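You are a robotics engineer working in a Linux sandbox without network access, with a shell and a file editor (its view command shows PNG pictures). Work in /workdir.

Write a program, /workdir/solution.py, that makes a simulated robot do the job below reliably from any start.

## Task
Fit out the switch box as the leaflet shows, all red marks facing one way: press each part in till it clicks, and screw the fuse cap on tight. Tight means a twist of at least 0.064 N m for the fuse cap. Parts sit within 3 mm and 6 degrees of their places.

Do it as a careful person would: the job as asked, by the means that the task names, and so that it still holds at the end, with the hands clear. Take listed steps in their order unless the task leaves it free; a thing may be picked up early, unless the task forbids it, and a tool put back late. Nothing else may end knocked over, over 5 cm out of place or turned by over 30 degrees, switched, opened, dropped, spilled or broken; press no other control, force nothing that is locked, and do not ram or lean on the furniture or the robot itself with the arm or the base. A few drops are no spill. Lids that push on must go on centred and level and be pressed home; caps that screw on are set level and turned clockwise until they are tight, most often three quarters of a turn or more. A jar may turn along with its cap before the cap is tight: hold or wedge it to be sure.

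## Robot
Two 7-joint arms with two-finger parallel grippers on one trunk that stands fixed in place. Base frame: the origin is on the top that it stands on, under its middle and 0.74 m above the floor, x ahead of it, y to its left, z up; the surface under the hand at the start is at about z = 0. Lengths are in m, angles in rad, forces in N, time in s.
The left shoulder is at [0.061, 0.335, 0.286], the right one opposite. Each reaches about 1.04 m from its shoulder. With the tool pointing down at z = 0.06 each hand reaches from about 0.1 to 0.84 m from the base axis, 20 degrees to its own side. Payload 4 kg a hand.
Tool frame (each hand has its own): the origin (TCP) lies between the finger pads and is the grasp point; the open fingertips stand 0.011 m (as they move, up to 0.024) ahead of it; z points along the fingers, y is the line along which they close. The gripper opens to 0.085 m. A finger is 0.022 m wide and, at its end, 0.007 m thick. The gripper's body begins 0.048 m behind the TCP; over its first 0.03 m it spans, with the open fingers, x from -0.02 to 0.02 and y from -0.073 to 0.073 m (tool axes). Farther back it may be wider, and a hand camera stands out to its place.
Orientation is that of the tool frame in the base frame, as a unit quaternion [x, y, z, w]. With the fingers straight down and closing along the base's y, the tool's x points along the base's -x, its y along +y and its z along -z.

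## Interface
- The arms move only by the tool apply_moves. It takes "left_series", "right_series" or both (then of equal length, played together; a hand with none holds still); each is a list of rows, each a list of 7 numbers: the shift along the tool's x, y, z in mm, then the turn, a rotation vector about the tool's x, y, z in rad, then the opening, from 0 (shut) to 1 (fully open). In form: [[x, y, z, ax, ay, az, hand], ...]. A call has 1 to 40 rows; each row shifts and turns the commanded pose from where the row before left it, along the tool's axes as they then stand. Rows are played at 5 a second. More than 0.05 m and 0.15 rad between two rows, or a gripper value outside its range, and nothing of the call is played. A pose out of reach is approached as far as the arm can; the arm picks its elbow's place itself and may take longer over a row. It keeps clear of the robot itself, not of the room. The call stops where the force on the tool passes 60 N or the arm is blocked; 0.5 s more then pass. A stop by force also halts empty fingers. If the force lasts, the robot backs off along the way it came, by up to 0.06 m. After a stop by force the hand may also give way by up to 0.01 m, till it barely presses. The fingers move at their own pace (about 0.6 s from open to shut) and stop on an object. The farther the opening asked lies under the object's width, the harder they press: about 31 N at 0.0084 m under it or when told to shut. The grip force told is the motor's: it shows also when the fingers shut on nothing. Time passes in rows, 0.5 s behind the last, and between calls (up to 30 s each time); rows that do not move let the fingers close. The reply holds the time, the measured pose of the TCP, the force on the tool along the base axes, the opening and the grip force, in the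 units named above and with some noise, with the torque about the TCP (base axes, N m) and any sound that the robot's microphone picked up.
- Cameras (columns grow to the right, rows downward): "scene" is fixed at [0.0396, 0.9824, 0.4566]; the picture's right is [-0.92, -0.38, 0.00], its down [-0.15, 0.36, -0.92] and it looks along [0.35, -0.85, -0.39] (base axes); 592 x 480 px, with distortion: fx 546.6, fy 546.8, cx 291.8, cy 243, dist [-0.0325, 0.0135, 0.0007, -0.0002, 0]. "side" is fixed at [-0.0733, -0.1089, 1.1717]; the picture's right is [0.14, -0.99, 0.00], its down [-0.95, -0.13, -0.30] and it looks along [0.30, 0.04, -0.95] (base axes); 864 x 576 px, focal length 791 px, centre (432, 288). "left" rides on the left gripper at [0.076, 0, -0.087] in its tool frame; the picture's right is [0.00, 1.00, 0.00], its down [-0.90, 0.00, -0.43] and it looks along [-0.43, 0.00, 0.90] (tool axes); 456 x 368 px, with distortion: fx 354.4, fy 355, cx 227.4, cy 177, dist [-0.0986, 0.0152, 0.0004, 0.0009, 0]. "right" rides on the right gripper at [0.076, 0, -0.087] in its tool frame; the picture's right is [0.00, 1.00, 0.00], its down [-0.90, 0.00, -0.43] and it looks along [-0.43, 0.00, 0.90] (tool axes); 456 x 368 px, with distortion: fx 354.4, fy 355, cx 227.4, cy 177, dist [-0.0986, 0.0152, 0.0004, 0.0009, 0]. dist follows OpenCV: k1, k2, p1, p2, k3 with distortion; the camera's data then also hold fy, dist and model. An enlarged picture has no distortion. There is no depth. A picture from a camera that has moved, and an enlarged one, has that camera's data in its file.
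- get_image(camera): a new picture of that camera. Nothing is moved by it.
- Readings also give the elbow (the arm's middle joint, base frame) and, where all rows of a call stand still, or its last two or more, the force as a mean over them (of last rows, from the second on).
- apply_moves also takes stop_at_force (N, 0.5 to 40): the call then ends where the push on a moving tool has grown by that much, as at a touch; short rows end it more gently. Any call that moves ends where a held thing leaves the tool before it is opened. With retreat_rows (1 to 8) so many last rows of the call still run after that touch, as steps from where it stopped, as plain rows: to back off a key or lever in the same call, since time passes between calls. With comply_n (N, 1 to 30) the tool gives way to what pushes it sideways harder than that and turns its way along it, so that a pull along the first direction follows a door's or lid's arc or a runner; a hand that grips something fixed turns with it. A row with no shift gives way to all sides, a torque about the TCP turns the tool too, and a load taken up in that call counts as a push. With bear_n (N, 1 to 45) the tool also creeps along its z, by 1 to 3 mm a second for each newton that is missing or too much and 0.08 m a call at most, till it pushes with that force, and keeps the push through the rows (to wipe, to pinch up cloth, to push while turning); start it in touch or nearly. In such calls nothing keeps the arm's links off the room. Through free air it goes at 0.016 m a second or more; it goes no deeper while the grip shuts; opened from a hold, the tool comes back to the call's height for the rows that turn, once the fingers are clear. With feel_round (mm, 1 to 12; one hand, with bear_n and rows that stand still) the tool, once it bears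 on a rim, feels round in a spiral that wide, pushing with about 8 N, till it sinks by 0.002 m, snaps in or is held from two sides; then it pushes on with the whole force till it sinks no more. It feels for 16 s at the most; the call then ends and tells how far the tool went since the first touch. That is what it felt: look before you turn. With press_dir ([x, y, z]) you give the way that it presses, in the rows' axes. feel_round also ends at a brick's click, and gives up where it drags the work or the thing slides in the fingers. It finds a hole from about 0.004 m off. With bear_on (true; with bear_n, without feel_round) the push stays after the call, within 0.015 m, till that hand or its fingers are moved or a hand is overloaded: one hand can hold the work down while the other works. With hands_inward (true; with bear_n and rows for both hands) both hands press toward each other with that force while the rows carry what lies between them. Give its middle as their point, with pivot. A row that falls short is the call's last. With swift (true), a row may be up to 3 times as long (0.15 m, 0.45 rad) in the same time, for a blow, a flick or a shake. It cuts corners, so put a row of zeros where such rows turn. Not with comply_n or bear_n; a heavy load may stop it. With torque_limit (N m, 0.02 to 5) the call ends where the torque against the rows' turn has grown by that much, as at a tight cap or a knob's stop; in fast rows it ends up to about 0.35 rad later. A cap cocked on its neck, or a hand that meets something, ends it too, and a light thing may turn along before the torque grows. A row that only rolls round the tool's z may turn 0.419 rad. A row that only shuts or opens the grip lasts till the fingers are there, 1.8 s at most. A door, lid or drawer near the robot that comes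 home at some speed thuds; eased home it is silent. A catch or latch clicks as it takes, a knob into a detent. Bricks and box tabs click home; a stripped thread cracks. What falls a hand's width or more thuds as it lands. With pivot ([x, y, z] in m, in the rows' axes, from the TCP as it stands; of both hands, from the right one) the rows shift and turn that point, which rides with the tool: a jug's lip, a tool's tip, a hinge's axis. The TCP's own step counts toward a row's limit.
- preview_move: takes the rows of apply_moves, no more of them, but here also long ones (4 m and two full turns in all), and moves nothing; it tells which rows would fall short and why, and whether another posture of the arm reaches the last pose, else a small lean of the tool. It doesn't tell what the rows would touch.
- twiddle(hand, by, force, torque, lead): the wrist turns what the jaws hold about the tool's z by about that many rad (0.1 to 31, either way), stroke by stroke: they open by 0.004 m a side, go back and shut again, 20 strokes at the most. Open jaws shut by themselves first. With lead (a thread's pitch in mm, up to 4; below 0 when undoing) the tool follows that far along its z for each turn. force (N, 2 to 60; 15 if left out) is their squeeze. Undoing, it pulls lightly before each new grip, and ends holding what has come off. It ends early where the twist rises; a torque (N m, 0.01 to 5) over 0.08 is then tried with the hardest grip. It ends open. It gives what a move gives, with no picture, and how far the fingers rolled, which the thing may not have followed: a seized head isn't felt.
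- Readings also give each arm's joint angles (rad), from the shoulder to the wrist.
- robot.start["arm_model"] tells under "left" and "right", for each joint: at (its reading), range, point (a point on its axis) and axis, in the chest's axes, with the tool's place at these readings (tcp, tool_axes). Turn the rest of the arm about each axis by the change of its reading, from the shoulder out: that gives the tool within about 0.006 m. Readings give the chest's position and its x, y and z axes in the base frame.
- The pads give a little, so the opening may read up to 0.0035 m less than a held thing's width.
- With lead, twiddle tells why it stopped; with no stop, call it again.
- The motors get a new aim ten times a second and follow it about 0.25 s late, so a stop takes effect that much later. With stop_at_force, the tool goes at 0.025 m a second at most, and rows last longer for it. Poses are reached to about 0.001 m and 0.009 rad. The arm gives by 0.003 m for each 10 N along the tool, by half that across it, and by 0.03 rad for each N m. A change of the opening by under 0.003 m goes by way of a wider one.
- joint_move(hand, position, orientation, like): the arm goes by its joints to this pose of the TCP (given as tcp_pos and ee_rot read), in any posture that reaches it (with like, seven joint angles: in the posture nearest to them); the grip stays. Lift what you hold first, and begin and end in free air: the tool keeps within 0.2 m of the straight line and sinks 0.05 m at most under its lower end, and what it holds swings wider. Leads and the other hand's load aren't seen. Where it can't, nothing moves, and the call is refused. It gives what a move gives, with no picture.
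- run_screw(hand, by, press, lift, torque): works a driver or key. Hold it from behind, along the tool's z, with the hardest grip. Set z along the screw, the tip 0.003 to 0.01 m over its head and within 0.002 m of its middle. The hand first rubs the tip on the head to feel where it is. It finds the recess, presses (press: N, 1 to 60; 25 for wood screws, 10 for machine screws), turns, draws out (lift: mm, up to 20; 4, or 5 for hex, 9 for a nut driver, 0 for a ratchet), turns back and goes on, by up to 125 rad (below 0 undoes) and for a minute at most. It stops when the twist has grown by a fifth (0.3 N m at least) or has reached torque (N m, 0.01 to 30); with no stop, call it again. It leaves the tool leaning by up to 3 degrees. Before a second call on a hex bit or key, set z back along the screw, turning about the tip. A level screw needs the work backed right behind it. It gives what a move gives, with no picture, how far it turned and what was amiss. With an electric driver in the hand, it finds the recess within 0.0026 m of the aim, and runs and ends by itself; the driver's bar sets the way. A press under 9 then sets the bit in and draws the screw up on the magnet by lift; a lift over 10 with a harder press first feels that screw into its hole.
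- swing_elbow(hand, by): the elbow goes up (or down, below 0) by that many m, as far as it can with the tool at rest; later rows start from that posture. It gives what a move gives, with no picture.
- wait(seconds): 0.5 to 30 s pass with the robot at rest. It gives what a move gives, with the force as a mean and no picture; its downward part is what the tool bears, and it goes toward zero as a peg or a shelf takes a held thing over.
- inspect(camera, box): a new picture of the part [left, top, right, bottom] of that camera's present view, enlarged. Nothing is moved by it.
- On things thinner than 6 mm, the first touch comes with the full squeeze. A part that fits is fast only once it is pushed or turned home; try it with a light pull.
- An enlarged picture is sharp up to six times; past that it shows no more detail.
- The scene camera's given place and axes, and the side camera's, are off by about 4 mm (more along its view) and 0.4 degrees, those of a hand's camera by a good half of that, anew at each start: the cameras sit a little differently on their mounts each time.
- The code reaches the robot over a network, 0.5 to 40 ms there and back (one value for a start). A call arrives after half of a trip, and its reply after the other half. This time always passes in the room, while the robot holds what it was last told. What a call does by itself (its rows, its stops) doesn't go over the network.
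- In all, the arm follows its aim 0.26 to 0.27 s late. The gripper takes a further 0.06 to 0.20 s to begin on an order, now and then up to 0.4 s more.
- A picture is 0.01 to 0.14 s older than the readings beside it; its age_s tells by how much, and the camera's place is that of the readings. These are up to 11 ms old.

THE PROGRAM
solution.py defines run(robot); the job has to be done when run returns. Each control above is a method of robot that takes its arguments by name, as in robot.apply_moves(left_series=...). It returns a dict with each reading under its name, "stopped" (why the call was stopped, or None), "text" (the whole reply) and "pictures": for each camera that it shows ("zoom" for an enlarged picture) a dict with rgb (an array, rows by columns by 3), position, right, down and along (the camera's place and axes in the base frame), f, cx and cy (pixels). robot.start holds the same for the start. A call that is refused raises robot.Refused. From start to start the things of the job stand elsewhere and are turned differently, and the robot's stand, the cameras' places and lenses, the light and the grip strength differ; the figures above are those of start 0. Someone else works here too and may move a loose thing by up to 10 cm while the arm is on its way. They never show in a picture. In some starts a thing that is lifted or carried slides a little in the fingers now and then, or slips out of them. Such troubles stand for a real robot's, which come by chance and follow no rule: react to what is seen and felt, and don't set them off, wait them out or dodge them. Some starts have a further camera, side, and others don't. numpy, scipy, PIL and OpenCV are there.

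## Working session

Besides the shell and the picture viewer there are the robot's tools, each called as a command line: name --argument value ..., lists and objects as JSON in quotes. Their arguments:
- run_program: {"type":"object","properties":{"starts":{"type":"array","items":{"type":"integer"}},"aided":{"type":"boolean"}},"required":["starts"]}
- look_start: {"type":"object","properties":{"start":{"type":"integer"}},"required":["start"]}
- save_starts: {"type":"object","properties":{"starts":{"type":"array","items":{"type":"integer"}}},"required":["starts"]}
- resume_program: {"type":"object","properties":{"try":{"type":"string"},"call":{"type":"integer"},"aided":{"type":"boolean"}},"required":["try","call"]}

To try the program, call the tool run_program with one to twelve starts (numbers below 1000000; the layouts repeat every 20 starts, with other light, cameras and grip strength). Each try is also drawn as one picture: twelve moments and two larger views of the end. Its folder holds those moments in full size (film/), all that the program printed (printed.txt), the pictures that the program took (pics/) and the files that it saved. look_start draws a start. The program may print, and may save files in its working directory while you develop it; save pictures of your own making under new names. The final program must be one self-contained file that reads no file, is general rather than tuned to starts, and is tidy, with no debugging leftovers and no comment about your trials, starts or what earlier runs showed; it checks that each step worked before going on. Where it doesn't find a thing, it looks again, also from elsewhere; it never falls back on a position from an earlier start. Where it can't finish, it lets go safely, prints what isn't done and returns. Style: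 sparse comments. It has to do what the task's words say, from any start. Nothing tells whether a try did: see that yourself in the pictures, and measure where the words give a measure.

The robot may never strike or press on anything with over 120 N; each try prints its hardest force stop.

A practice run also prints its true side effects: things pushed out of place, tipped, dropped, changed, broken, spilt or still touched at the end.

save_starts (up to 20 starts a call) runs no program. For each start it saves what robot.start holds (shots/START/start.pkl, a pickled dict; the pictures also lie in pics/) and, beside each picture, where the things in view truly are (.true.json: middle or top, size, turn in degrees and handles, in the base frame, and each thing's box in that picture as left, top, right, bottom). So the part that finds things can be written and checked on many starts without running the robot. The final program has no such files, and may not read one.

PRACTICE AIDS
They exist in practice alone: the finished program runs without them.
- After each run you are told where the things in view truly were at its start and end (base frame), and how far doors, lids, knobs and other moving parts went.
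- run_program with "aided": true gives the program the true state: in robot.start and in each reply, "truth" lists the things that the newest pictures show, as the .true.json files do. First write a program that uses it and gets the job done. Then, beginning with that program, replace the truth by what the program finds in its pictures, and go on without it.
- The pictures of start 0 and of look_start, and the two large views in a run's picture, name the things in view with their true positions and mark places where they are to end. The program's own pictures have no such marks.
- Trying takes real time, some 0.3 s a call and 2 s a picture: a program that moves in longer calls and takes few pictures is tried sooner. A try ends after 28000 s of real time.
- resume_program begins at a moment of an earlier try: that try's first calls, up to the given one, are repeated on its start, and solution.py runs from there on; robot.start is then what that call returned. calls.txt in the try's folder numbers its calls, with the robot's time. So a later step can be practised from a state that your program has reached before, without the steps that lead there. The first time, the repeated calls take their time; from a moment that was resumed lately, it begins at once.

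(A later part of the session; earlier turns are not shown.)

```bash
cd /workdir; wc -l src/*.py; cat my/mk.sh; cat my/ed.py; cat my/lg.sh
```

```text
   136 src/arm.py
   167 src/find.py
   377 src/geom.py
    33 src/hand.py
   308 src/job.py
    56 src/kin.py
    70 src/parts.py
   175 src/plan.py
   170 src/room.py
   339 src/scout.py
   146 src/see.py
  1977 total
#!/bin/bash
# mk.sh [dev] [out]: builds solution.py
cd /workdir; python3 - "$@" <<'P'
import re,sys
parts=[re.sub(r'(?m)^from (geom|kin|parts|find|hand|see|arm|room|plan|scout) import \*\n','',open(f'src/{m}.py').read()).strip('\n') for m in 'geom parts find hand see kin arm room plan scout job'.split()]
s='\n\n\n'.join(parts)+'\n'
if sys.argv[1:2]==['dev']: s+=open('my/devtail.py').read()
open(sys.argv[2] if sys.argv[2:] else 'solution.py','w').write(s)
P
def sub(path, old, new):
    path='/workdir/'+(path if '.' in path else f'src/{path}.py'); s=open(path).read()
    assert s.count(old)==1, (path, s.count(old), old)
    open(path,'w').write(s.replace(old,new))
def between(path, a, b, new):
    path='/workdir/'+(path if '.' in path else f'src/{path}.py'); s=open(path).read(); i=s.index(a); j=s.index(b,i) if b else len(s)
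    open(path,'w').write(s[:i]+new+s[j:])
#!/bin/bash
# lg.sh RUN [pattern]: the gist of a log
grep -E "TROUBLE|done|DROP|plan |PUT|CRASH|tight|examined|${2:-resumed}" /workdir/runs/$1/log.txt | grep -v "plan .* None" | cut -c1-130
```

```bash
cd /workdir; cat src/scout.py
```

```text
from plan import *

LOOKS = 40
BOX_TOP = 0.042
# Heights at which a fallen part may rest on the box and on the rack.
TOPS = {'box': (0.03, 0.045), 'rack': (0.006, 0.023)}
# Heights at which ground must be seen free to count as bare: some parts stand on thin pins.
LEVELS = (0.004, 0.022)


def cells(P):
    return tuple(np.moveaxis(((P - GROUND[0, 0]) / CELL)[..., :2].round().astype(int).clip(0, np.array(GROUND.shape[:2]) - 1), -1, 0))


def around(p, radius):
    return p + np.concatenate([level(ring(r, 12), 0) for r in np.arange(0, radius, 0.004)])


class Scout:
    """Finds things with the hand cameras and keeps track of them."""

    def __init__(self, room):
        self.room, self.wanted, self.box_used = room, dict(PARTS), False
        self.doubt()

    def doubt(self, spot=None):
        """Forgets which ground was seen bare, so that it is looked over anew, first round the spot."""
        self.clear = np.zeros((*GROUND.shape[:2], len(LEVELS)), bool)
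        self.odd, self.interest = np.zeros(GROUND.shape[:2], np.float32), np.ones(GROUND.shape[:2], np.float32)
        self.top_views = collections.defaultdict(list)
        if spot is not None:
            self.odd += np.exp(-np.linalg.norm(GROUND - spot * (X + Y), axis=2) / 0.08)

    def look(self, arm, P=None, pad=0, at=None):
        """A picture in which all known things but the one looked at count as being in the way."""
        view = arm.picture(P, pad)
        others = [thing for thing in self.room.things + [arm.held] if thing and thing is not at and thing.solid]
        view.blockers = [(gripper(arm.gap, False), arm.T, 0.001)] + [(thing.shape, thing.T, -0.0005) for thing in others]
        for shape, T, _ in view.blockers[:1] + [(t.shape, t.T, 0) for t in others if t.kind in ('trunk', 'arm base') or t is arm.held]:
            view.open[view.cover(shape, T, int(view.f / 100))] = 0
        if self.box_used and at is not self.room.box:
            view.account_for(self.room.box.shape, self.room.box.T)
        return view

    def visit(self, spot, distance, arms=None, eyes=()):
        """Brings a camera to where it sees the spot well, from another side than the given eyes."""
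        room, found, tries = self.room, [], 0
        for arm in arms or room.arms:
            if not arm.held:
                arm.grip(WIDEST)
        R = np.array([rot(Z, turn) @ rot(Y, lean) @ DOWN for turn in np.arange(24) * np.pi / 12 for lean in (0, 0.25, -0.25)])
        for arm in arms or room.arms:
            for far in (1, 1.25, 1.6):
                T = np.array([pose(r, spot - r @ (arm.camera[:3, 3] + arm.camera[:3, 2] * distance * far)) for r in R])
                T = aloft(T, arm.outline())
                q, valid = arm.chain.solve(T)
                eye = (T @ arm.camera)[:, :3, 3]
                cost = 0.3 * np.abs(q - arm.q).max(1) + 4 * np.arccos(-T[:, 2, 2].clip(-1, 1)) + 3 * (far - 1) + (arm is not room.active)
                cost += 5 * max(np.linalg.norm(spot[:2] - arm.chain.shoulder[:2]) - 0.55, 0)
                cost += sum(3 * np.maximum(unit((eye - spot)[:, :2]) @ unit((other - spot)[:2]), 0) for other in eyes)
                found += [(cost[i], arm, T[i], q[i], eye[i]) for i in np.flatnonzero(valid)]
        target = spot + level(ring(0.03, 6), 0.01)
        for i, (cost, arm, T, q, eye) in enumerate(found):
            hidden = sum(t.shape.hides(apply(inv(t.T), target), apply(inv(t.T), eye)).mean() for t in room.of('leaflet', 'trunk', 'arm base'))
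            found[i] = cost + 8 * hidden, arm, T, q
        for _, arm, T, q in sorted(found, key=lambda option: option[0]):
            if room.spare(arm, q[None], arm.outline())[0] > 0.025:
                try:
                    room.travel(arm, T)
                    return arm
                except Trouble:
                    tries += 1
                    if tries > 3:
                        raise
        raise Trouble('no place to look from')

    def survey(self):
        """Looks all round with both hands and finds the table, the leaflet, the box and the trays."""
        room, views = self.room, {}
        room.things = room.of('trunk', 'arm base')
        for arm in room.arms:
            arm.line(lifted(arm.T, 0.36 - arm.T[2, 3]))
        for arm, y in zip(room.arms, (0.28, -0.25)):
            T = np.array([pose(R @ DOWN, (0.3, y, 0.36)) for R in rot(Z, np.arange(5) * np.pi / 2.5)])
            q, valid = arm.chain.solve(T)
            views[arm] = []
            for i in np.argsort(-q[:, 6] * arm.q[6]):
                if valid[i] and room.route(arm, T[i]):
                    room.move(arm, T[i])
                    views[arm].append(self.look(arm))
        every = sum(views.values(), [])
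        room.table, top = find_table(every)
        leaflet = Thing('leaflet', find_leaflet(every, room.table, top))
        room.box = Thing('box', find_box(SHAPES['box'], every, GROUND[::5, ::5][self.inside(GROUND[::5, ::5])]))
        room.things += [leaflet, room.box]
        room.choose_homes()
        for arm in room.arms[::-1]:
            self.calibrate(arm)
            for view in views[arm]:
                view.correct(arm.mount, arm.gain)
        leaflet.T = refine(leaflet.shape, every, leaflet.T, FLAT, (8, 5, 3, 2))
        room.things += [Thing('tray', T) for T in find_trays(every)]
        if room.of('tray'):
            T = np.array([tray.T @ pose(R, 0.004 * Z) for tray in room.of('tray') for R in rot(Z, np.arange(4) * np.pi / 2)])
            rack = refine(SHAPES['rack'], every, search(SHAPES['rack'], every, T, 0.006, True, 2)[0][0], FLAT)
            room.things.append(Thing('rack', rack))
        self.expect()
        for view in every:
            self.note(view)

    def expect(self):
        """Supposes missing parts that are hard to spot to be at their places on the rack."""
        for rack, (kind, at) in itertools.product(self.room.of('rack'), RACK_PLACES):
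            guess = Thing(kind, rack.T @ pose(p=np.multiply(at, MM)), 0.6)
            if kind in self.missing() and all(np.linalg.norm(part.middle - guess.middle) > 0.03 for part in self.room.of(kind)):
                self.room.things.append(guess)

    def calibrate(self, arm):
        """Measures how the arm's camera sits on its mount and how it shows colours, by the box seen from all sides."""
        box = self.room.box
        for _ in range(4):
            views = []
            for distance in (0.42, 0.3, 0.42, 0.3):
                self.visit(box.middle, distance, [arm], [view.eye for view in views])
                views.append(self.look(arm, box.corners, 0.015, box))
            starts = [refine(box.shape, views, box.T @ pose(R), FLAT, (8, 5, 3)) for R in rot(Z, np.array([0, np.pi]))]
            T, mount = calibrate(box.shape, views, max(starts, key=lambda T: support(box.shape, views, T, 0.003)), FLAT)
            if min(support(box.shape, [view], T)[0] for view in views) > BOX_SEEN:
                box.T, arm.mount, arm.gain = T, mount, BOX_COLOUR / top_colour(box.shape, views, T)
                return
            self.find_box(arm)
        raise Trouble('the box was not made out')

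    def find_box(self, arm):
        box, eyes = self.room.box, []
        for _ in range(3):
            self.visit(box.middle, 0.42, [arm], eyes)
            view = self.look(arm, at=box)
            eyes.append(view.eye)
            T = find_box(box.shape, [view], GROUND[::3, ::3][np.linalg.norm(GROUND[::3, ::3] - box.middle, axis=2) < 0.2])
            if support(box.shape, [view], T, 0.002)[0] > BOX_SEEN:
                box.T = T
                return self.room.choose_homes()
        raise Trouble('the box was not found')

    def track_box(self, arm):
        """Measures where the box stands now; finds it anew, from higher up, if it has been moved."""
        box = self.room.box
        view = self.look(arm, at=box)
        T = refine(box.shape, [view], box.T, (0.003, 0.003, 1e-4, 1e-4, 1e-4, 0.01))
        there = support(box.shape, [view], T)[0] > BOX_SEEN
        if there:
            box.T = T
        else:
            self.find_box(arm)
        return there

    def inside(self, P):
        return ((P[..., :2] > self.room.table[0] + 0.02) & (P[..., :2] < self.room.table[1] - 0.02)).all(-1)

    def missing(self):
        return [kind for kind, count in self.wanted.items() if sum(part.sure for part in self.room.of(kind)) < count]

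    def kinds(self, framing):
        """What an unknown thing may be. The fuse is too plain to be looked for unless it is missing."""
        return [kind for kind, count in self.wanted.items()
                if count and (kind == 'frame') == framing and not (kind == 'fuse' and self.room.of(kind))]

    def fresh(self, view, framing):
        """The patches in the view that nothing known explains and where no other view showed bare ground."""
        for P in blobs(view, unclaimed(view, self.room.things), framing):
            inside = self.inside(P)
            if inside.mean() > 0.5:
                covered = [np.unique(np.c_[cells(view.ground(view.project(P[inside]), z))], axis=0) for z in LEVELS]
                if framing or any((~self.clear[(*covered[k].T, k)]).sum() > 2 for k in range(len(LEVELS))):
                    yield P[inside]

    def note(self, view):
        """Marks the ground that shows bare or odd, and drops parts that prove not to be there."""
        ground = bare(view) & (view.open > 0)
        for part in self.room.of(*PARTS):
            if part.kind not in ('frame', 'fuse') and view.pick(ground, apply(part.T, part.shape.spot)).mean() > 0.75:
                self.forget(part)
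        size = int(0.005 * view.f / view.eye[2]) | 1
        self.clear |= view.pick(cv2.erode(np.uint8(ground), np.ones((size, size))), GROUND[:, :, None] + np.outer(LEVELS, Z)) > 0
        for P in self.fresh(view, False):
            self.odd[cells(P)] = 1

    def forget(self, part):
        if part in self.room.things:
            self.room.things.remove(part)
        if part.sure:
            self.doubt(part.middle)
        else:
            self.clear[np.linalg.norm(GROUND - part.middle * (X + Y), axis=2) < 0.025] = True

    def settled(self, part):
        """The part set level on what it rests on, if it stands or is a fuse that lies."""
        view, shape, floor, found = part.views[-1], part.shape, self.room.floor(part.middle), []
        if part.kind in ('fuse', 'frame') and part.T[:3, 2] @ (2 * Z - unit(part.middle)) < 0:
            part.T = overturned(shape, part.T)
        R = rot(Z, np.arctan2(part.T[1, 0], part.T[0, 0]))
        if part.kind == 'fuse' and not part.upright:
            x, y, _ = np.diff(view.ground(view.project(apply(part.T, np.outer([0, 2], shape.middle))), part.middle[2]), axis=0)[0]
            R = rot(Z, np.arctan2(y, x)) @ rot(Y, np.pi / 2)
        height = np.ptp(shape.corners @ R[2]) / 2
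        for z in (0.054, 0.042, 0.023, 0.011, 0.004, 0) if part.upright or part.kind == 'fuse' else ():
            T = pose(R, view.ground(view.project(part.middle), z + height) - R @ shape.middle)
            foot = apply(T, shape.cloud[shape.cloud @ R[2] + T[2, 3] < z + MM])
            borne = any(((t.distance(foot - MM * Z) < 0) & (t.distance(foot + MM * Z) > 0)).any() for t in self.room.of('tray', 'rack', 'box'))
            if abs(z + height - part.middle[2]) < 0.012 and (borne or z == floor):
                found.append(judged(part.kind, T, part.views, FLAT))
        low = part.corners[:, 2].min() - floor
        if not found and len(part.views) == 1 and abs(low) < 0.008:
            part.T = shifted(part.T, view.ground(view.project(part.middle), part.middle[2] - low) - part.middle)
        part = next((thing for thing in found if thing.fit > max(t.fit for t in found + [part] * int(low > 0)) - 0.06), part)
        if part.kind == 'knob':
            part.T = striped(part.T, view)
        return part

    def make_out(self, views, P, kinds, earlier=(), floors=(0.002,), base=None):
        """The part at the points P that is neither a known thing nor a piece of the box or other base, if there is one."""
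        view, box, base = views[-1], self.room.box, base or self.room.box
        baseless = unclaimed(view, [thing for thing in self.room.things if thing is not base])
        free = baseless & unclaimed(view, [base])

        def new(kind, T):
            P, share = skin(SHAPES[kind], T, view)
            on_top = (view.pick(baseless, P) & (P[:, 2] > BOX_TOP * (base is box)) & (base.distance(P) > 0)) @ share > 0.4
            least = 0 if kind == 'fuse holder' else 0.1  # It is as dark as the empty slots.
            return view.pick(free, P) @ share > 0.3 or on_top and np.mean([novelty(SHAPES[kind], v, T) for v in views]) > least

        part = identify(views, P, kinds, new, earlier, floors)
        if part and (box.distance(part.middle[None] * (X + Y) + 0.02 * Z)[0] > 0 or new(part.kind, part.T)):
            return self.settled(part)

    def scan_top(self, base):
        """Looks for a missing part on the box or the rack, with the help of the last looks at it."""
        views = list(filter(None, self.top_views[base]))
        self.top_views[base].append(None)
        arm = self.visit(base.middle + 0.03 * Z, 0.32, eyes=[view.eye for view in views])
        if base.kind != 'box' or self.track_box(arm):
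            view = self.top_views[base][-1] = self.look(arm, base.corners, 0.02)
            view.account_for(base.shape, base.T)
            x, y, _ = np.ogrid[tuple(slice(low, high, 0.003) for low, high in np.sort(base.shape.corners, axis=0)[[0, -1]].T)]
            P = apply(base.T, np.dstack(np.broadcast_arrays(x, y, TOPS[base.kind][-1])).reshape(-1, 3))
            part = self.make_out(views[-2:] + [view], P, self.missing(), (), TOPS[base.kind], base)
            self.room.things += [part] if part and part.fit > 0.5 else []
        self.scan(arm)

    def scan(self, arm):
        """Looks at the ground under the camera and, while parts are missing, makes out whatever is new on it."""
        room, view = self.room, self.look(arm)
        self.note(view)
        whole = cv2.erode(np.uint8(~view.cover(*view.blockers[0][:2], int(view.f / 100))), np.ones((9, 9)), borderValue=0)
        self.interest[view.pick(cv2.erode(whole * view.open, np.ones((45, 45)), borderValue=0), GROUND) > 0] *= 0.2
        for framing in (True, False):
            for P in self.fresh(view, framing):
                if not set(self.missing()) & set(self.kinds(framing)) or not framing and not view.pick(whole, P).all():
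                    continue
                close, area = view if framing else self.look(arm, P, 0.03), view.scale(P.mean(0)) ** -2
                for _ in range(3):
                    part = self.make_out([close], P, self.kinds(framing))
                    if not part or part.fit < 0.45:
                        break
                    room.things.append(part)
                    P = P[~close.pick(close.cover(part.shape, part.T, int(close.f / 150)), P)]
                    if not part.solid or len(P) * area < (300 if framing else 100) * MM ** 2:
                        break

    def examine(self, arm, part):
        """Looks closely at a part and puts what is really there in its place, if anything is."""
        view, framing = self.look(arm, part.corners, 0.02, part), part.kind == 'frame'
        self.room.things.remove(part)
        raised = part.corners[:, 2].min() > 0.02
        P = apply(part.T, part.shape.spot) if framing else around(part.middle, 0.025 if raised else 0.015)
        floors = (0.03, BOX_TOP + 0.002, 0.056) if raised else (0.002,)
        seen = self.make_out([view], P, self.kinds(framing), [part], floors)
        if part.views and (raised if not seen else not seen.sure or seen.upright != part.upright):
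            both = self.make_out(part.views[-2:] + [view], P, self.kinds(framing), [part, seen or part], floors)
            if not both or both.fit > min((seen or both).fit - 0.1, 0.62) and verdict(both.shape, [view], both.T)[0] > 0.5:
                seen = both
        if not seen or seen.fit < 0.52:
            self.forget(part)
            return None
        if seen.kind == part.kind:
            if seen.kind == 'fuse' and seen.T[:3, 2] @ part.T[:3, 2] < 0:
                seen.T = overturned(seen.shape, seen.T)
            seen.T = min(twins(seen.shape, seen.T, True), key=lambda T: np.abs(T - part.T).sum())
            seen.sure |= part.sure and seen.fit > 0.8
        seen.failed, seen.looks, seen.inverted = part.failed, part.looks, part.inverted
        self.room.things.append(seen)
        return seen

    def unknown(self):
        """For each ground cell, how much it is worth a look."""
        unknown = np.uint8(self.inside(GROUND) & ~self.clear.all(2))
        for thing in self.room.things:
            if thing.kind != 'tray':
                for points, _ in thing.shape.solids:
                    hull = cv2.convexHull(np.int32(cells(apply(thing.T, points * MM))[::-1]).T.copy())
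                    cv2.polylines(cv2.fillConvexPoly(unknown, hull, 0), [hull], True, 0, 5)
        return cv2.morphologyEx(unknown, cv2.MORPH_OPEN, np.ones((2, 2))) * self.interest

    def look_on(self):
        """Takes the most telling look: at a doubtful part, else at odd or unseen ground. If none is left, doubts all."""
        room, missing, unknown = self.room, self.missing(), self.unknown()
        odd, unseen = (cv2.GaussianBlur(m, (0, 0), 6) * 72 * np.pi for m in (unknown * self.odd, unknown))
        unsure = [part for part in room.of(*PARTS) if not part.sure and part.looks < 4]
        part = max(unsure, key=lambda part: part.fit + 0.2 * (part.kind in missing), default=None)
        bases = [base for base in room.of(*TOPS) if len(self.top_views[base])
                 < sum((self.odd[cells(base.middle)] > (0.08 if base is room.box else 0.3), odd.max() < 5, unseen.max() < 5))]
        if part and (odd.max() < 5 or part.kind in missing):
            part.looks += 1
            arm = self.visit(part.middle, 0.3 if part.kind == 'frame' else 0.25, eyes=[view.eye for view in part.views])
            self.examine(arm, part)
            self.scan(arm)
        elif self.box_used and bases:
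            self.scan_top(bases[0])
        elif unseen.max() > 5:
            spot = GROUND.reshape(-1, 3)[np.argmax(odd if odd.max() >= 5 else unseen)]
            self.interest[np.linalg.norm(GROUND - spot, axis=2) < 0.06] *= 0.3
            self.scan(self.visit(np.r_[spot[:2].clip(*room.table + [[0.12], [-0.12]]), 0], 0.34))
        else:
            room.things = [thing for thing in room.things if thing.sure]
            for part in room.of(*PARTS):
                part.sure, part.looks = False, 0
            self.doubt()
            self.expect()

    def seek(self, kind=None):
        """Looks about till all parts are known for sure, though not for long once the given kind is."""
        for look in range(LOOKS):
            if not self.missing():
                self.room.things = [thing for thing in self.room.things if thing.sure]
            if not self.missing() or look > 8 and any(part.sure for part in self.room.of(kind)):
                return
            with contextlib.suppress(Trouble):
                self.look_on()
```

```bash
cd /workdir; cat src/job.py
```

```text
from scout import *

# The leaflet's steps: kind, place of its foot in the box's frame, and height of the foot where it first touches (mm).
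Step = collections.namedtuple('Step', 'kind seat entry')
BACK_ROW = ('pilot lamp', 'narrow switch', 'three-pin socket', 'fan regulator')
FRONT_ROW = ('fuse holder', 'narrow switch', 'two-pin socket', 'wide switch')
STEPS = [Step(kind, (x, y, 24), 42) for y, row in zip(SLOT_Y, (BACK_ROW, FRONT_ROW)) for x, kind in zip(SLOT_X, row)]
STEPS += [Step('frame', (0, y, 42), 54) for y in SLOT_Y]
STEPS += [Step('fuse', (SLOT_X[0], SLOT_Y[1], 36), 60), Step('knob', (SLOT_X[3], SLOT_Y[0], 54), 65),
          Step('fuse cap', (SLOT_X[0], SLOT_Y[1], 58), 68),
          Step('adaptor', (SLOT_X[2], SLOT_Y[0], 38.5), 54), Step('night lamp', (SLOT_X[2], SLOT_Y[1], 38), 54)]
# Opening of the fingers, and height above the foot, at which the fingertips press a part home (mm).
PRESS = {kind: (37, 30) for kind in PARTS} | {'frame': (50, 10), 'fuse': (0, 31.7), 'knob': (0, 16.5), 'adaptor': (10, 48), 'night lamp': (0, 61)}
SILENT = ('fuse', 'fuse cap')
# Parts that would unlatch their module if they were pulled out again.
RIDERS = ('knob', 'adaptor', 'night lamp')
CAP_TWIST, CAP_GRASP = 0.12, pose(DOWN, (0.005 + tip(0.022)) * Z)
ATTEMPTS = 20


class Job:
    def __init__(self, robot):
        self.room = Room(robot)
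        self.scout, self.planner = Scout(self.room), Planner(self.room)
        self.todo, self.fitted, self.flips, self.turned, self.tight = list(STEPS), [], 0, 0, False

    def place(self, step):
        return self.room.box.T @ pose(p=np.multiply(step.seat, MM))

    def goals(self, step):
        """Poses in which the part may be let go at its seat, and their costs. The fuse may fall the last bit."""
        goals = twins(SHAPES[step.kind], self.place(step))
        if step.kind == 'fuse':
            return np.concatenate([lifted(goals, h) for h in (0.005, 0.01, 0.015)]), np.repeat([0, 0.4, 1], len(goals))
        return goals, np.zeros(len(goals))

    def pick(self, arm, part, grasp):
        """Takes the part up, unless a closer look shows that it is not as thought."""
        room, planned = self.room, part.T @ grasp
        part.failed.append((arm, planned))
        room.rise(arm)
        arm.grip(WIDEST)
        room.travel(arm, backed(planned, STAND_OFF))
        seen = self.scout.examine(arm, part)
        self.scout.scan(arm)
        if seen not in room.things or not seen.sure:
            return False
        if seen.kind != part.kind or np.abs(seen.T - part.T)[:3].max(0) @ [1, 0, 1, 15] > 0.25:
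            part.failed.pop()
            return False
        T, across = seen.T @ grasp, width(seen, grasp)
        opening, space = self.planner.opening(seen, grasp)
        if space < -0.0005:
            return False
        arm.grip(opening)
        arm.go(backed(T, 0.045))
        arm.line(T, 0.005, stop_at_force=5)
        if np.linalg.norm(arm.T[:3, 3] - T[:3, 3]) > 0.003:
            arm.line(backed(T, 0.06))
            raise Trouble(f'the fingers did not get round the {part.kind}')
        arm.grip(across - 0.015)
        off = inv(arm.T) @ T
        arm.held, arm.origin, arm.grasp = seen, seen.T, grasp @ inv(pose(rot(Y, rotvec(off[:3, :3])[1]), off[:3, 3] * (X + Z)))
        room.things.remove(seen)
        if arm.gap > across + 0.002 or not arm.holding or arm.line(lifted(arm.aim, 0.012), 0.004, stop_at_force=6):
            self.let_go(arm, opening)
            self.scout.forget(seen)
            raise Trouble(f'the {part.kind} did not come up in the grip')
        room.rise(arm)
        return True

    def let_go(self, arm, opening):
        arm.held = None
        arm.grip(opening)
        arm.line(backed(arm.aim, 0.05), 0.015)
        self.room.rise(arm)

    def put_down(self, arm, goal):
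        part = arm.held
        self.room.travel(arm, lifted(goal, 0.026) @ arm.grasp)
        arm.line(lifted(goal, -0.004) @ arm.grasp, 0.0013, stop_at_force=2.5)
        if part.T[2, 3] > goal[2, 3] + 0.009:
            arm.bear(8, feel_round=3)
        part.views, part.looks, part.sure = [], 0, part.upright
        part.inverted &= part.T[2, 2] > -0.3
        self.room.things.append(part)
        self.let_go(arm, arm.span + 0.008)

    def recover(self):
        """Frees both hands, putting back what they hold."""
        for arm in self.room.arms:
            if arm.held and not arm.holding:
                self.scout.forget(arm.held)
                arm.held = None
            self.room.rise(arm)
            if arm.held:
                self.put_down(arm, arm.origin)

    def choose(self, kind):
        """The best known part of the kind: first any that lies on the box; of the frames, the one that lies first on the rack."""
        first = [rack.T @ [*np.multiply(RACK_PLACES[1][1], MM), 1] for rack in self.room.of('rack') if kind == 'frame']
        self.scout.seek(kind)
        parts = [part for part in self.room.of(kind) if part.sure]
        if not parts:
            raise Trouble(f'no {kind} was found')
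        return max(parts, key=lambda part: part.fit - 0.1 * len(part.failed) + 3 * self.room.on_box(part) + 2 * part.inverted
                   + any(np.linalg.norm(part.T[:, 3] - at) < 0.04 for at in first))

    def shift(self, part, plan):
        arm, grasp, goal, _ = plan
        if self.pick(arm, part, grasp):
            self.put_down(arm, goal)

    def fetch(self, step):
        """Takes up a part so that it can be fitted, and gives the arm; or else moves it, or what is in the way, to a better place."""
        part = self.choose(step.kind)
        others = [thing for thing in self.room.of(*PARTS) if thing.sure and thing is not part]
        for thing in filter(self.room.on_box, others):
            if detour := self.planner.staging(thing):
                return self.shift(thing, detour)
        plan = None if part.inverted else self.planner.transfer(part, *self.goals(step), True)
        detour = None if plan and plan[3] < (7 if part.kind == 'fuse' else 3) else self.planner.staging(part)
        if plan and (not detour or plan[3] < detour[3] + 1.5):
            return plan[0] if self.pick(plan[0], part, plan[1]) else None
        if detour:
            return self.shift(part, detour)
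        for thing in sorted(others, key=lambda thing: thing.distance(part.corners).min()):
            if thing.distance(part.corners).min() < 0.07 and (detour := self.planner.staging(thing)):
                return self.shift(thing, detour)
        self.scout.forget(part)
        raise Trouble(f'no way to grip the {part.kind}')

    def line_up(self, arm, step):
        """Brings the held part to just over its seat, going by the newest pictures of the box; gives its goal."""
        room = self.room
        for _ in range(5):
            goal = self.planner.goal(arm, *self.goals(step))
            if goal is None:
                raise Trouble(f'the {step.kind} cannot be fitted as it is held')
            place = inv(room.box.T) @ goal
            room.travel(arm, aloft(goal @ arm.grasp, arm.outline()))
            if step.kind == 'knob':
                arm.grasp = inv(striped(arm.held.T, self.scout.look(arm, arm.held.corners, 0.005, arm.held))) @ arm.T
            for height in (13, 7):
                if not self.scout.track_box(arm):
                    break
                goal = room.box.T @ place
                if self.planner.goal(arm, goal[None], np.zeros(1)) is None:
                    break
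                arm.go(lifted(goal, (step.entry + height) * MM - goal[2, 3]) @ arm.grasp)
            else:
                return goal
        raise Trouble(f'the {step.kind} could not be lined up')

    def push_in(self, arm, goal, entry):
        """Lowers the held part and presses it home; tells whether it got there, and whether it clicked."""
        part, clicks = arm.held, self.room.clicks

        def state():
            clicked = self.room.clicks > clicks
            return part.T[2, 3] - goal[2, 3] < 0.004 + 0.0025 * clicked, clicked

        arm.line(lifted(goal, (entry + 0.0015 - goal[2, 3]) * (part.kind != 'fuse')) @ arm.grasp, 0.0013, stop_at_force=3)
        if part.kind != 'fuse':
            arm.bear(7, 14)
        if part.T[2, 3] > entry - 0.003:
            arm.bear(8, feel_round=3)
        for force in () if part.kind in SILENT else (12, 18, 25):
            if part.T[2, 3] < entry - 0.003 and not all(state()):
                arm.bear(force)
        return state()

    def reach(self, arm, step, grasp, height):
        """Brings the empty hand to a height over a grasp of a fitted part, going by a new picture of the box; gives the grasp's pose."""
        self.room.travel(arm, aloft(self.place(step) @ grasp, arm.outline()))
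        if not self.scout.track_box(arm):
            raise Trouble('the box has been moved')
        arm.go(lifted(self.place(step) @ grasp, height))
        return self.place(step) @ grasp

    def tighten(self, step):
        """Screws the cap on, stroke by stroke, till the twist rises. One that jams early sits cocked, and is undone."""
        arm, grasp, stroke = self.planner.stroke(self.place(step), CAP_GRASP)
        arm.grip(0.034)
        T, stopped = self.reach(arm, step, grasp, 0.025), None
        if arm.line(T, 0.004, stop_at_force=4):
            raise Trouble('the fingers did not get round the fuse cap')
        for _ in range(int(6 * np.pi / stroke)):
            arm.line(T)
            arm.go(T)
            stopped = arm.twiddle(stroke, 15, torque=CAP_TWIST)
            self.turned += abs(arm.readings['fingers rolled'])
            if stopped:
                break
        self.tight = 'torque' in (stopped or '') and self.turned > np.pi
        if self.turned <= np.pi:
            arm.twiddle(-self.turned - 0.5, 30)
            self.turned = 0
        self.let_go(arm, 0.036)
        if not self.tight:
            raise Trouble('the fuse cap is not tight yet')

    def press(self, step):
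        """Presses a fitted part home with the fingertips, on its rim or its top."""
        room, (gap, height), turn = self.room, np.multiply(PRESS[step.kind], MM), 0
        if step.kind == 'three-pin socket' and any(other.kind == 'adaptor' for other in self.fitted):
            gap, turn = 0.0425, np.pi / 2
        G = np.array([pose(rot(Z, turn + k * np.pi) @ rot(Y, lean) @ DOWN) @ pose(p=-tip(gap) * Z) for k in (0, 1) for lean in (0, 0.2, -0.2)])
        G = lifted(G, height + 0.011 * np.abs(G[:, 2, 0]))
        costs = [strain(arm, self.place(step) @ G, 0.05) + (arm is not room.active) * 0.1 for arm in room.arms]
        k, i = np.unravel_index(np.argmin(costs), np.shape(costs))
        arm, clicks = room.arms[k], room.clicks
        arm.grip(gap)
        arm.line(lifted(self.reach(arm, step, G[i], 0.022), -0.002), 0.0015, stop_at_force=4)
        for force in (4,) if step.kind == 'fuse' else (8, 16, 26):
            if room.clicks <= clicks:
                arm.bear(force)
        room.rise(arm)

    def latch(self):
        """Presses parts home, the newest and those near it first, till every one has been heard to click."""
        newest, latching = self.fitted[-1], [step for step in self.fitted if step.kind not in SILENT]
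        for step in sorted(latching, key=lambda step: np.linalg.norm(np.subtract(step.seat, newest.seat) * [1, 1, 0.1])):
            if self.room.clicks < len(latching):
                self.press(step)
        if self.room.clicks < len(latching):
            print(f'A click was not heard at the {newest.kind}, though all parts were pressed home.')
        self.room.readings['clicks'] = len(latching)

    def seated(self, arm, step, clicked):
        """Checks by eye that the part sits at its seat; if it does, it counts as a piece of the box from now on."""
        box, shape, T = self.room.box, SHAPES[step.kind], self.place(step)
        view = self.scout.look(arm, apply(T, shape.corners), 0.01)
        if judged(step.kind, T, [view], (0.001, 0.001, 0.002, 0.01, 0.01, 0.02)).fit < (0.35 if clicked else 0.5):
            return False
        solids, marks = ([(points + step.seat, paint) for points, paint in pieces] for pieces in (shape.solids, shape.marks))
        box.shape = Shape(box.shape.solids + solids, box.shape.marks + marks, 2)
        return True

    def fit(self):
        """Fits the next part. A frame that doesn't click on one row is tried on the other, and then turned over."""
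        kind = self.todo[0].kind
        arm = self.fetch(self.todo[0])
        if not arm:
            return False
        steps = [step for step in self.todo if step.kind == kind] if kind == 'frame' else self.todo[:1]
        for step, last in zip(itertools.cycle(steps), (False, False, True)):
            home, clicked = self.push_in(arm, self.line_up(arm, step), step.entry * MM)
            if home and last and not clicked and kind == 'frame' and self.flips < 2:
                arm.held.inverted, self.flips = True, self.flips + 1
            elif home and (clicked or last or kind in SILENT + RIDERS):
                break
            self.room.rise(arm)
        else:
            raise Trouble(f'the {kind} did not click in')
        if kind != 'fuse':
            arm.bear(3, 4)
        self.let_go(arm, arm.span + 0.007)
        if not self.seated(arm, step, clicked):
            self.scout.doubt(self.place(step)[:3, 3])
            raise Trouble(f'the {kind} does not sit as it should')
        self.todo.remove(step)
        self.fitted.append(step)
        self.scout.wanted[kind] -= 1
        return True

    def persist(self, action, *arguments):
        """Tries an action till it no longer runs into trouble or asks to be done again."""
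        for _ in range(ATTEMPTS):
            try:
                self.recover()
                if action(*arguments) is not False:
                    return
            except (Trouble, ArithmeticError, LookupError, ValueError, cv2.error) as trouble:
                print(f'Trying again: {trouble}.')
        raise Trouble('too many tries')

    def work(self):
        self.persist(self.scout.survey)
        self.persist(self.scout.seek)
        self.scout.box_used = True
        while self.todo:
            self.persist(self.fit)
            if self.fitted[-1].kind in SILENT:
                self.persist(self.press if self.fitted[-1].kind == 'fuse' else self.tighten, self.fitted[-1])
            self.persist(self.latch)

    def finish(self):
        """Leaves the hands empty and clear; a part that can't be put back is set down where it is."""
        with contextlib.suppress(Trouble):
            self.recover()
        for arm in self.room.arms:
            if arm.holding:
                arm.line(lifted(arm.T, -arm.held.corners[:, 2].min()), 0.005, stop_at_force=3)
                self.let_go(arm, arm.span + 0.008)
        for arm in self.room.arms:
            self.room.park(arm)


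def run(robot):
    job = Job(robot)
    for stage in (job.work, job.finish):
        try:
            stage()
        except Exception as trouble:
            print(f'Stopped: {trouble}.')
    left = [step.kind for step in job.todo] + ['tightening the fuse cap'] * (not job.tight)
    print(f'Not done: {", ".join(left)}.' if left else 'The switch box is fitted out.')
```

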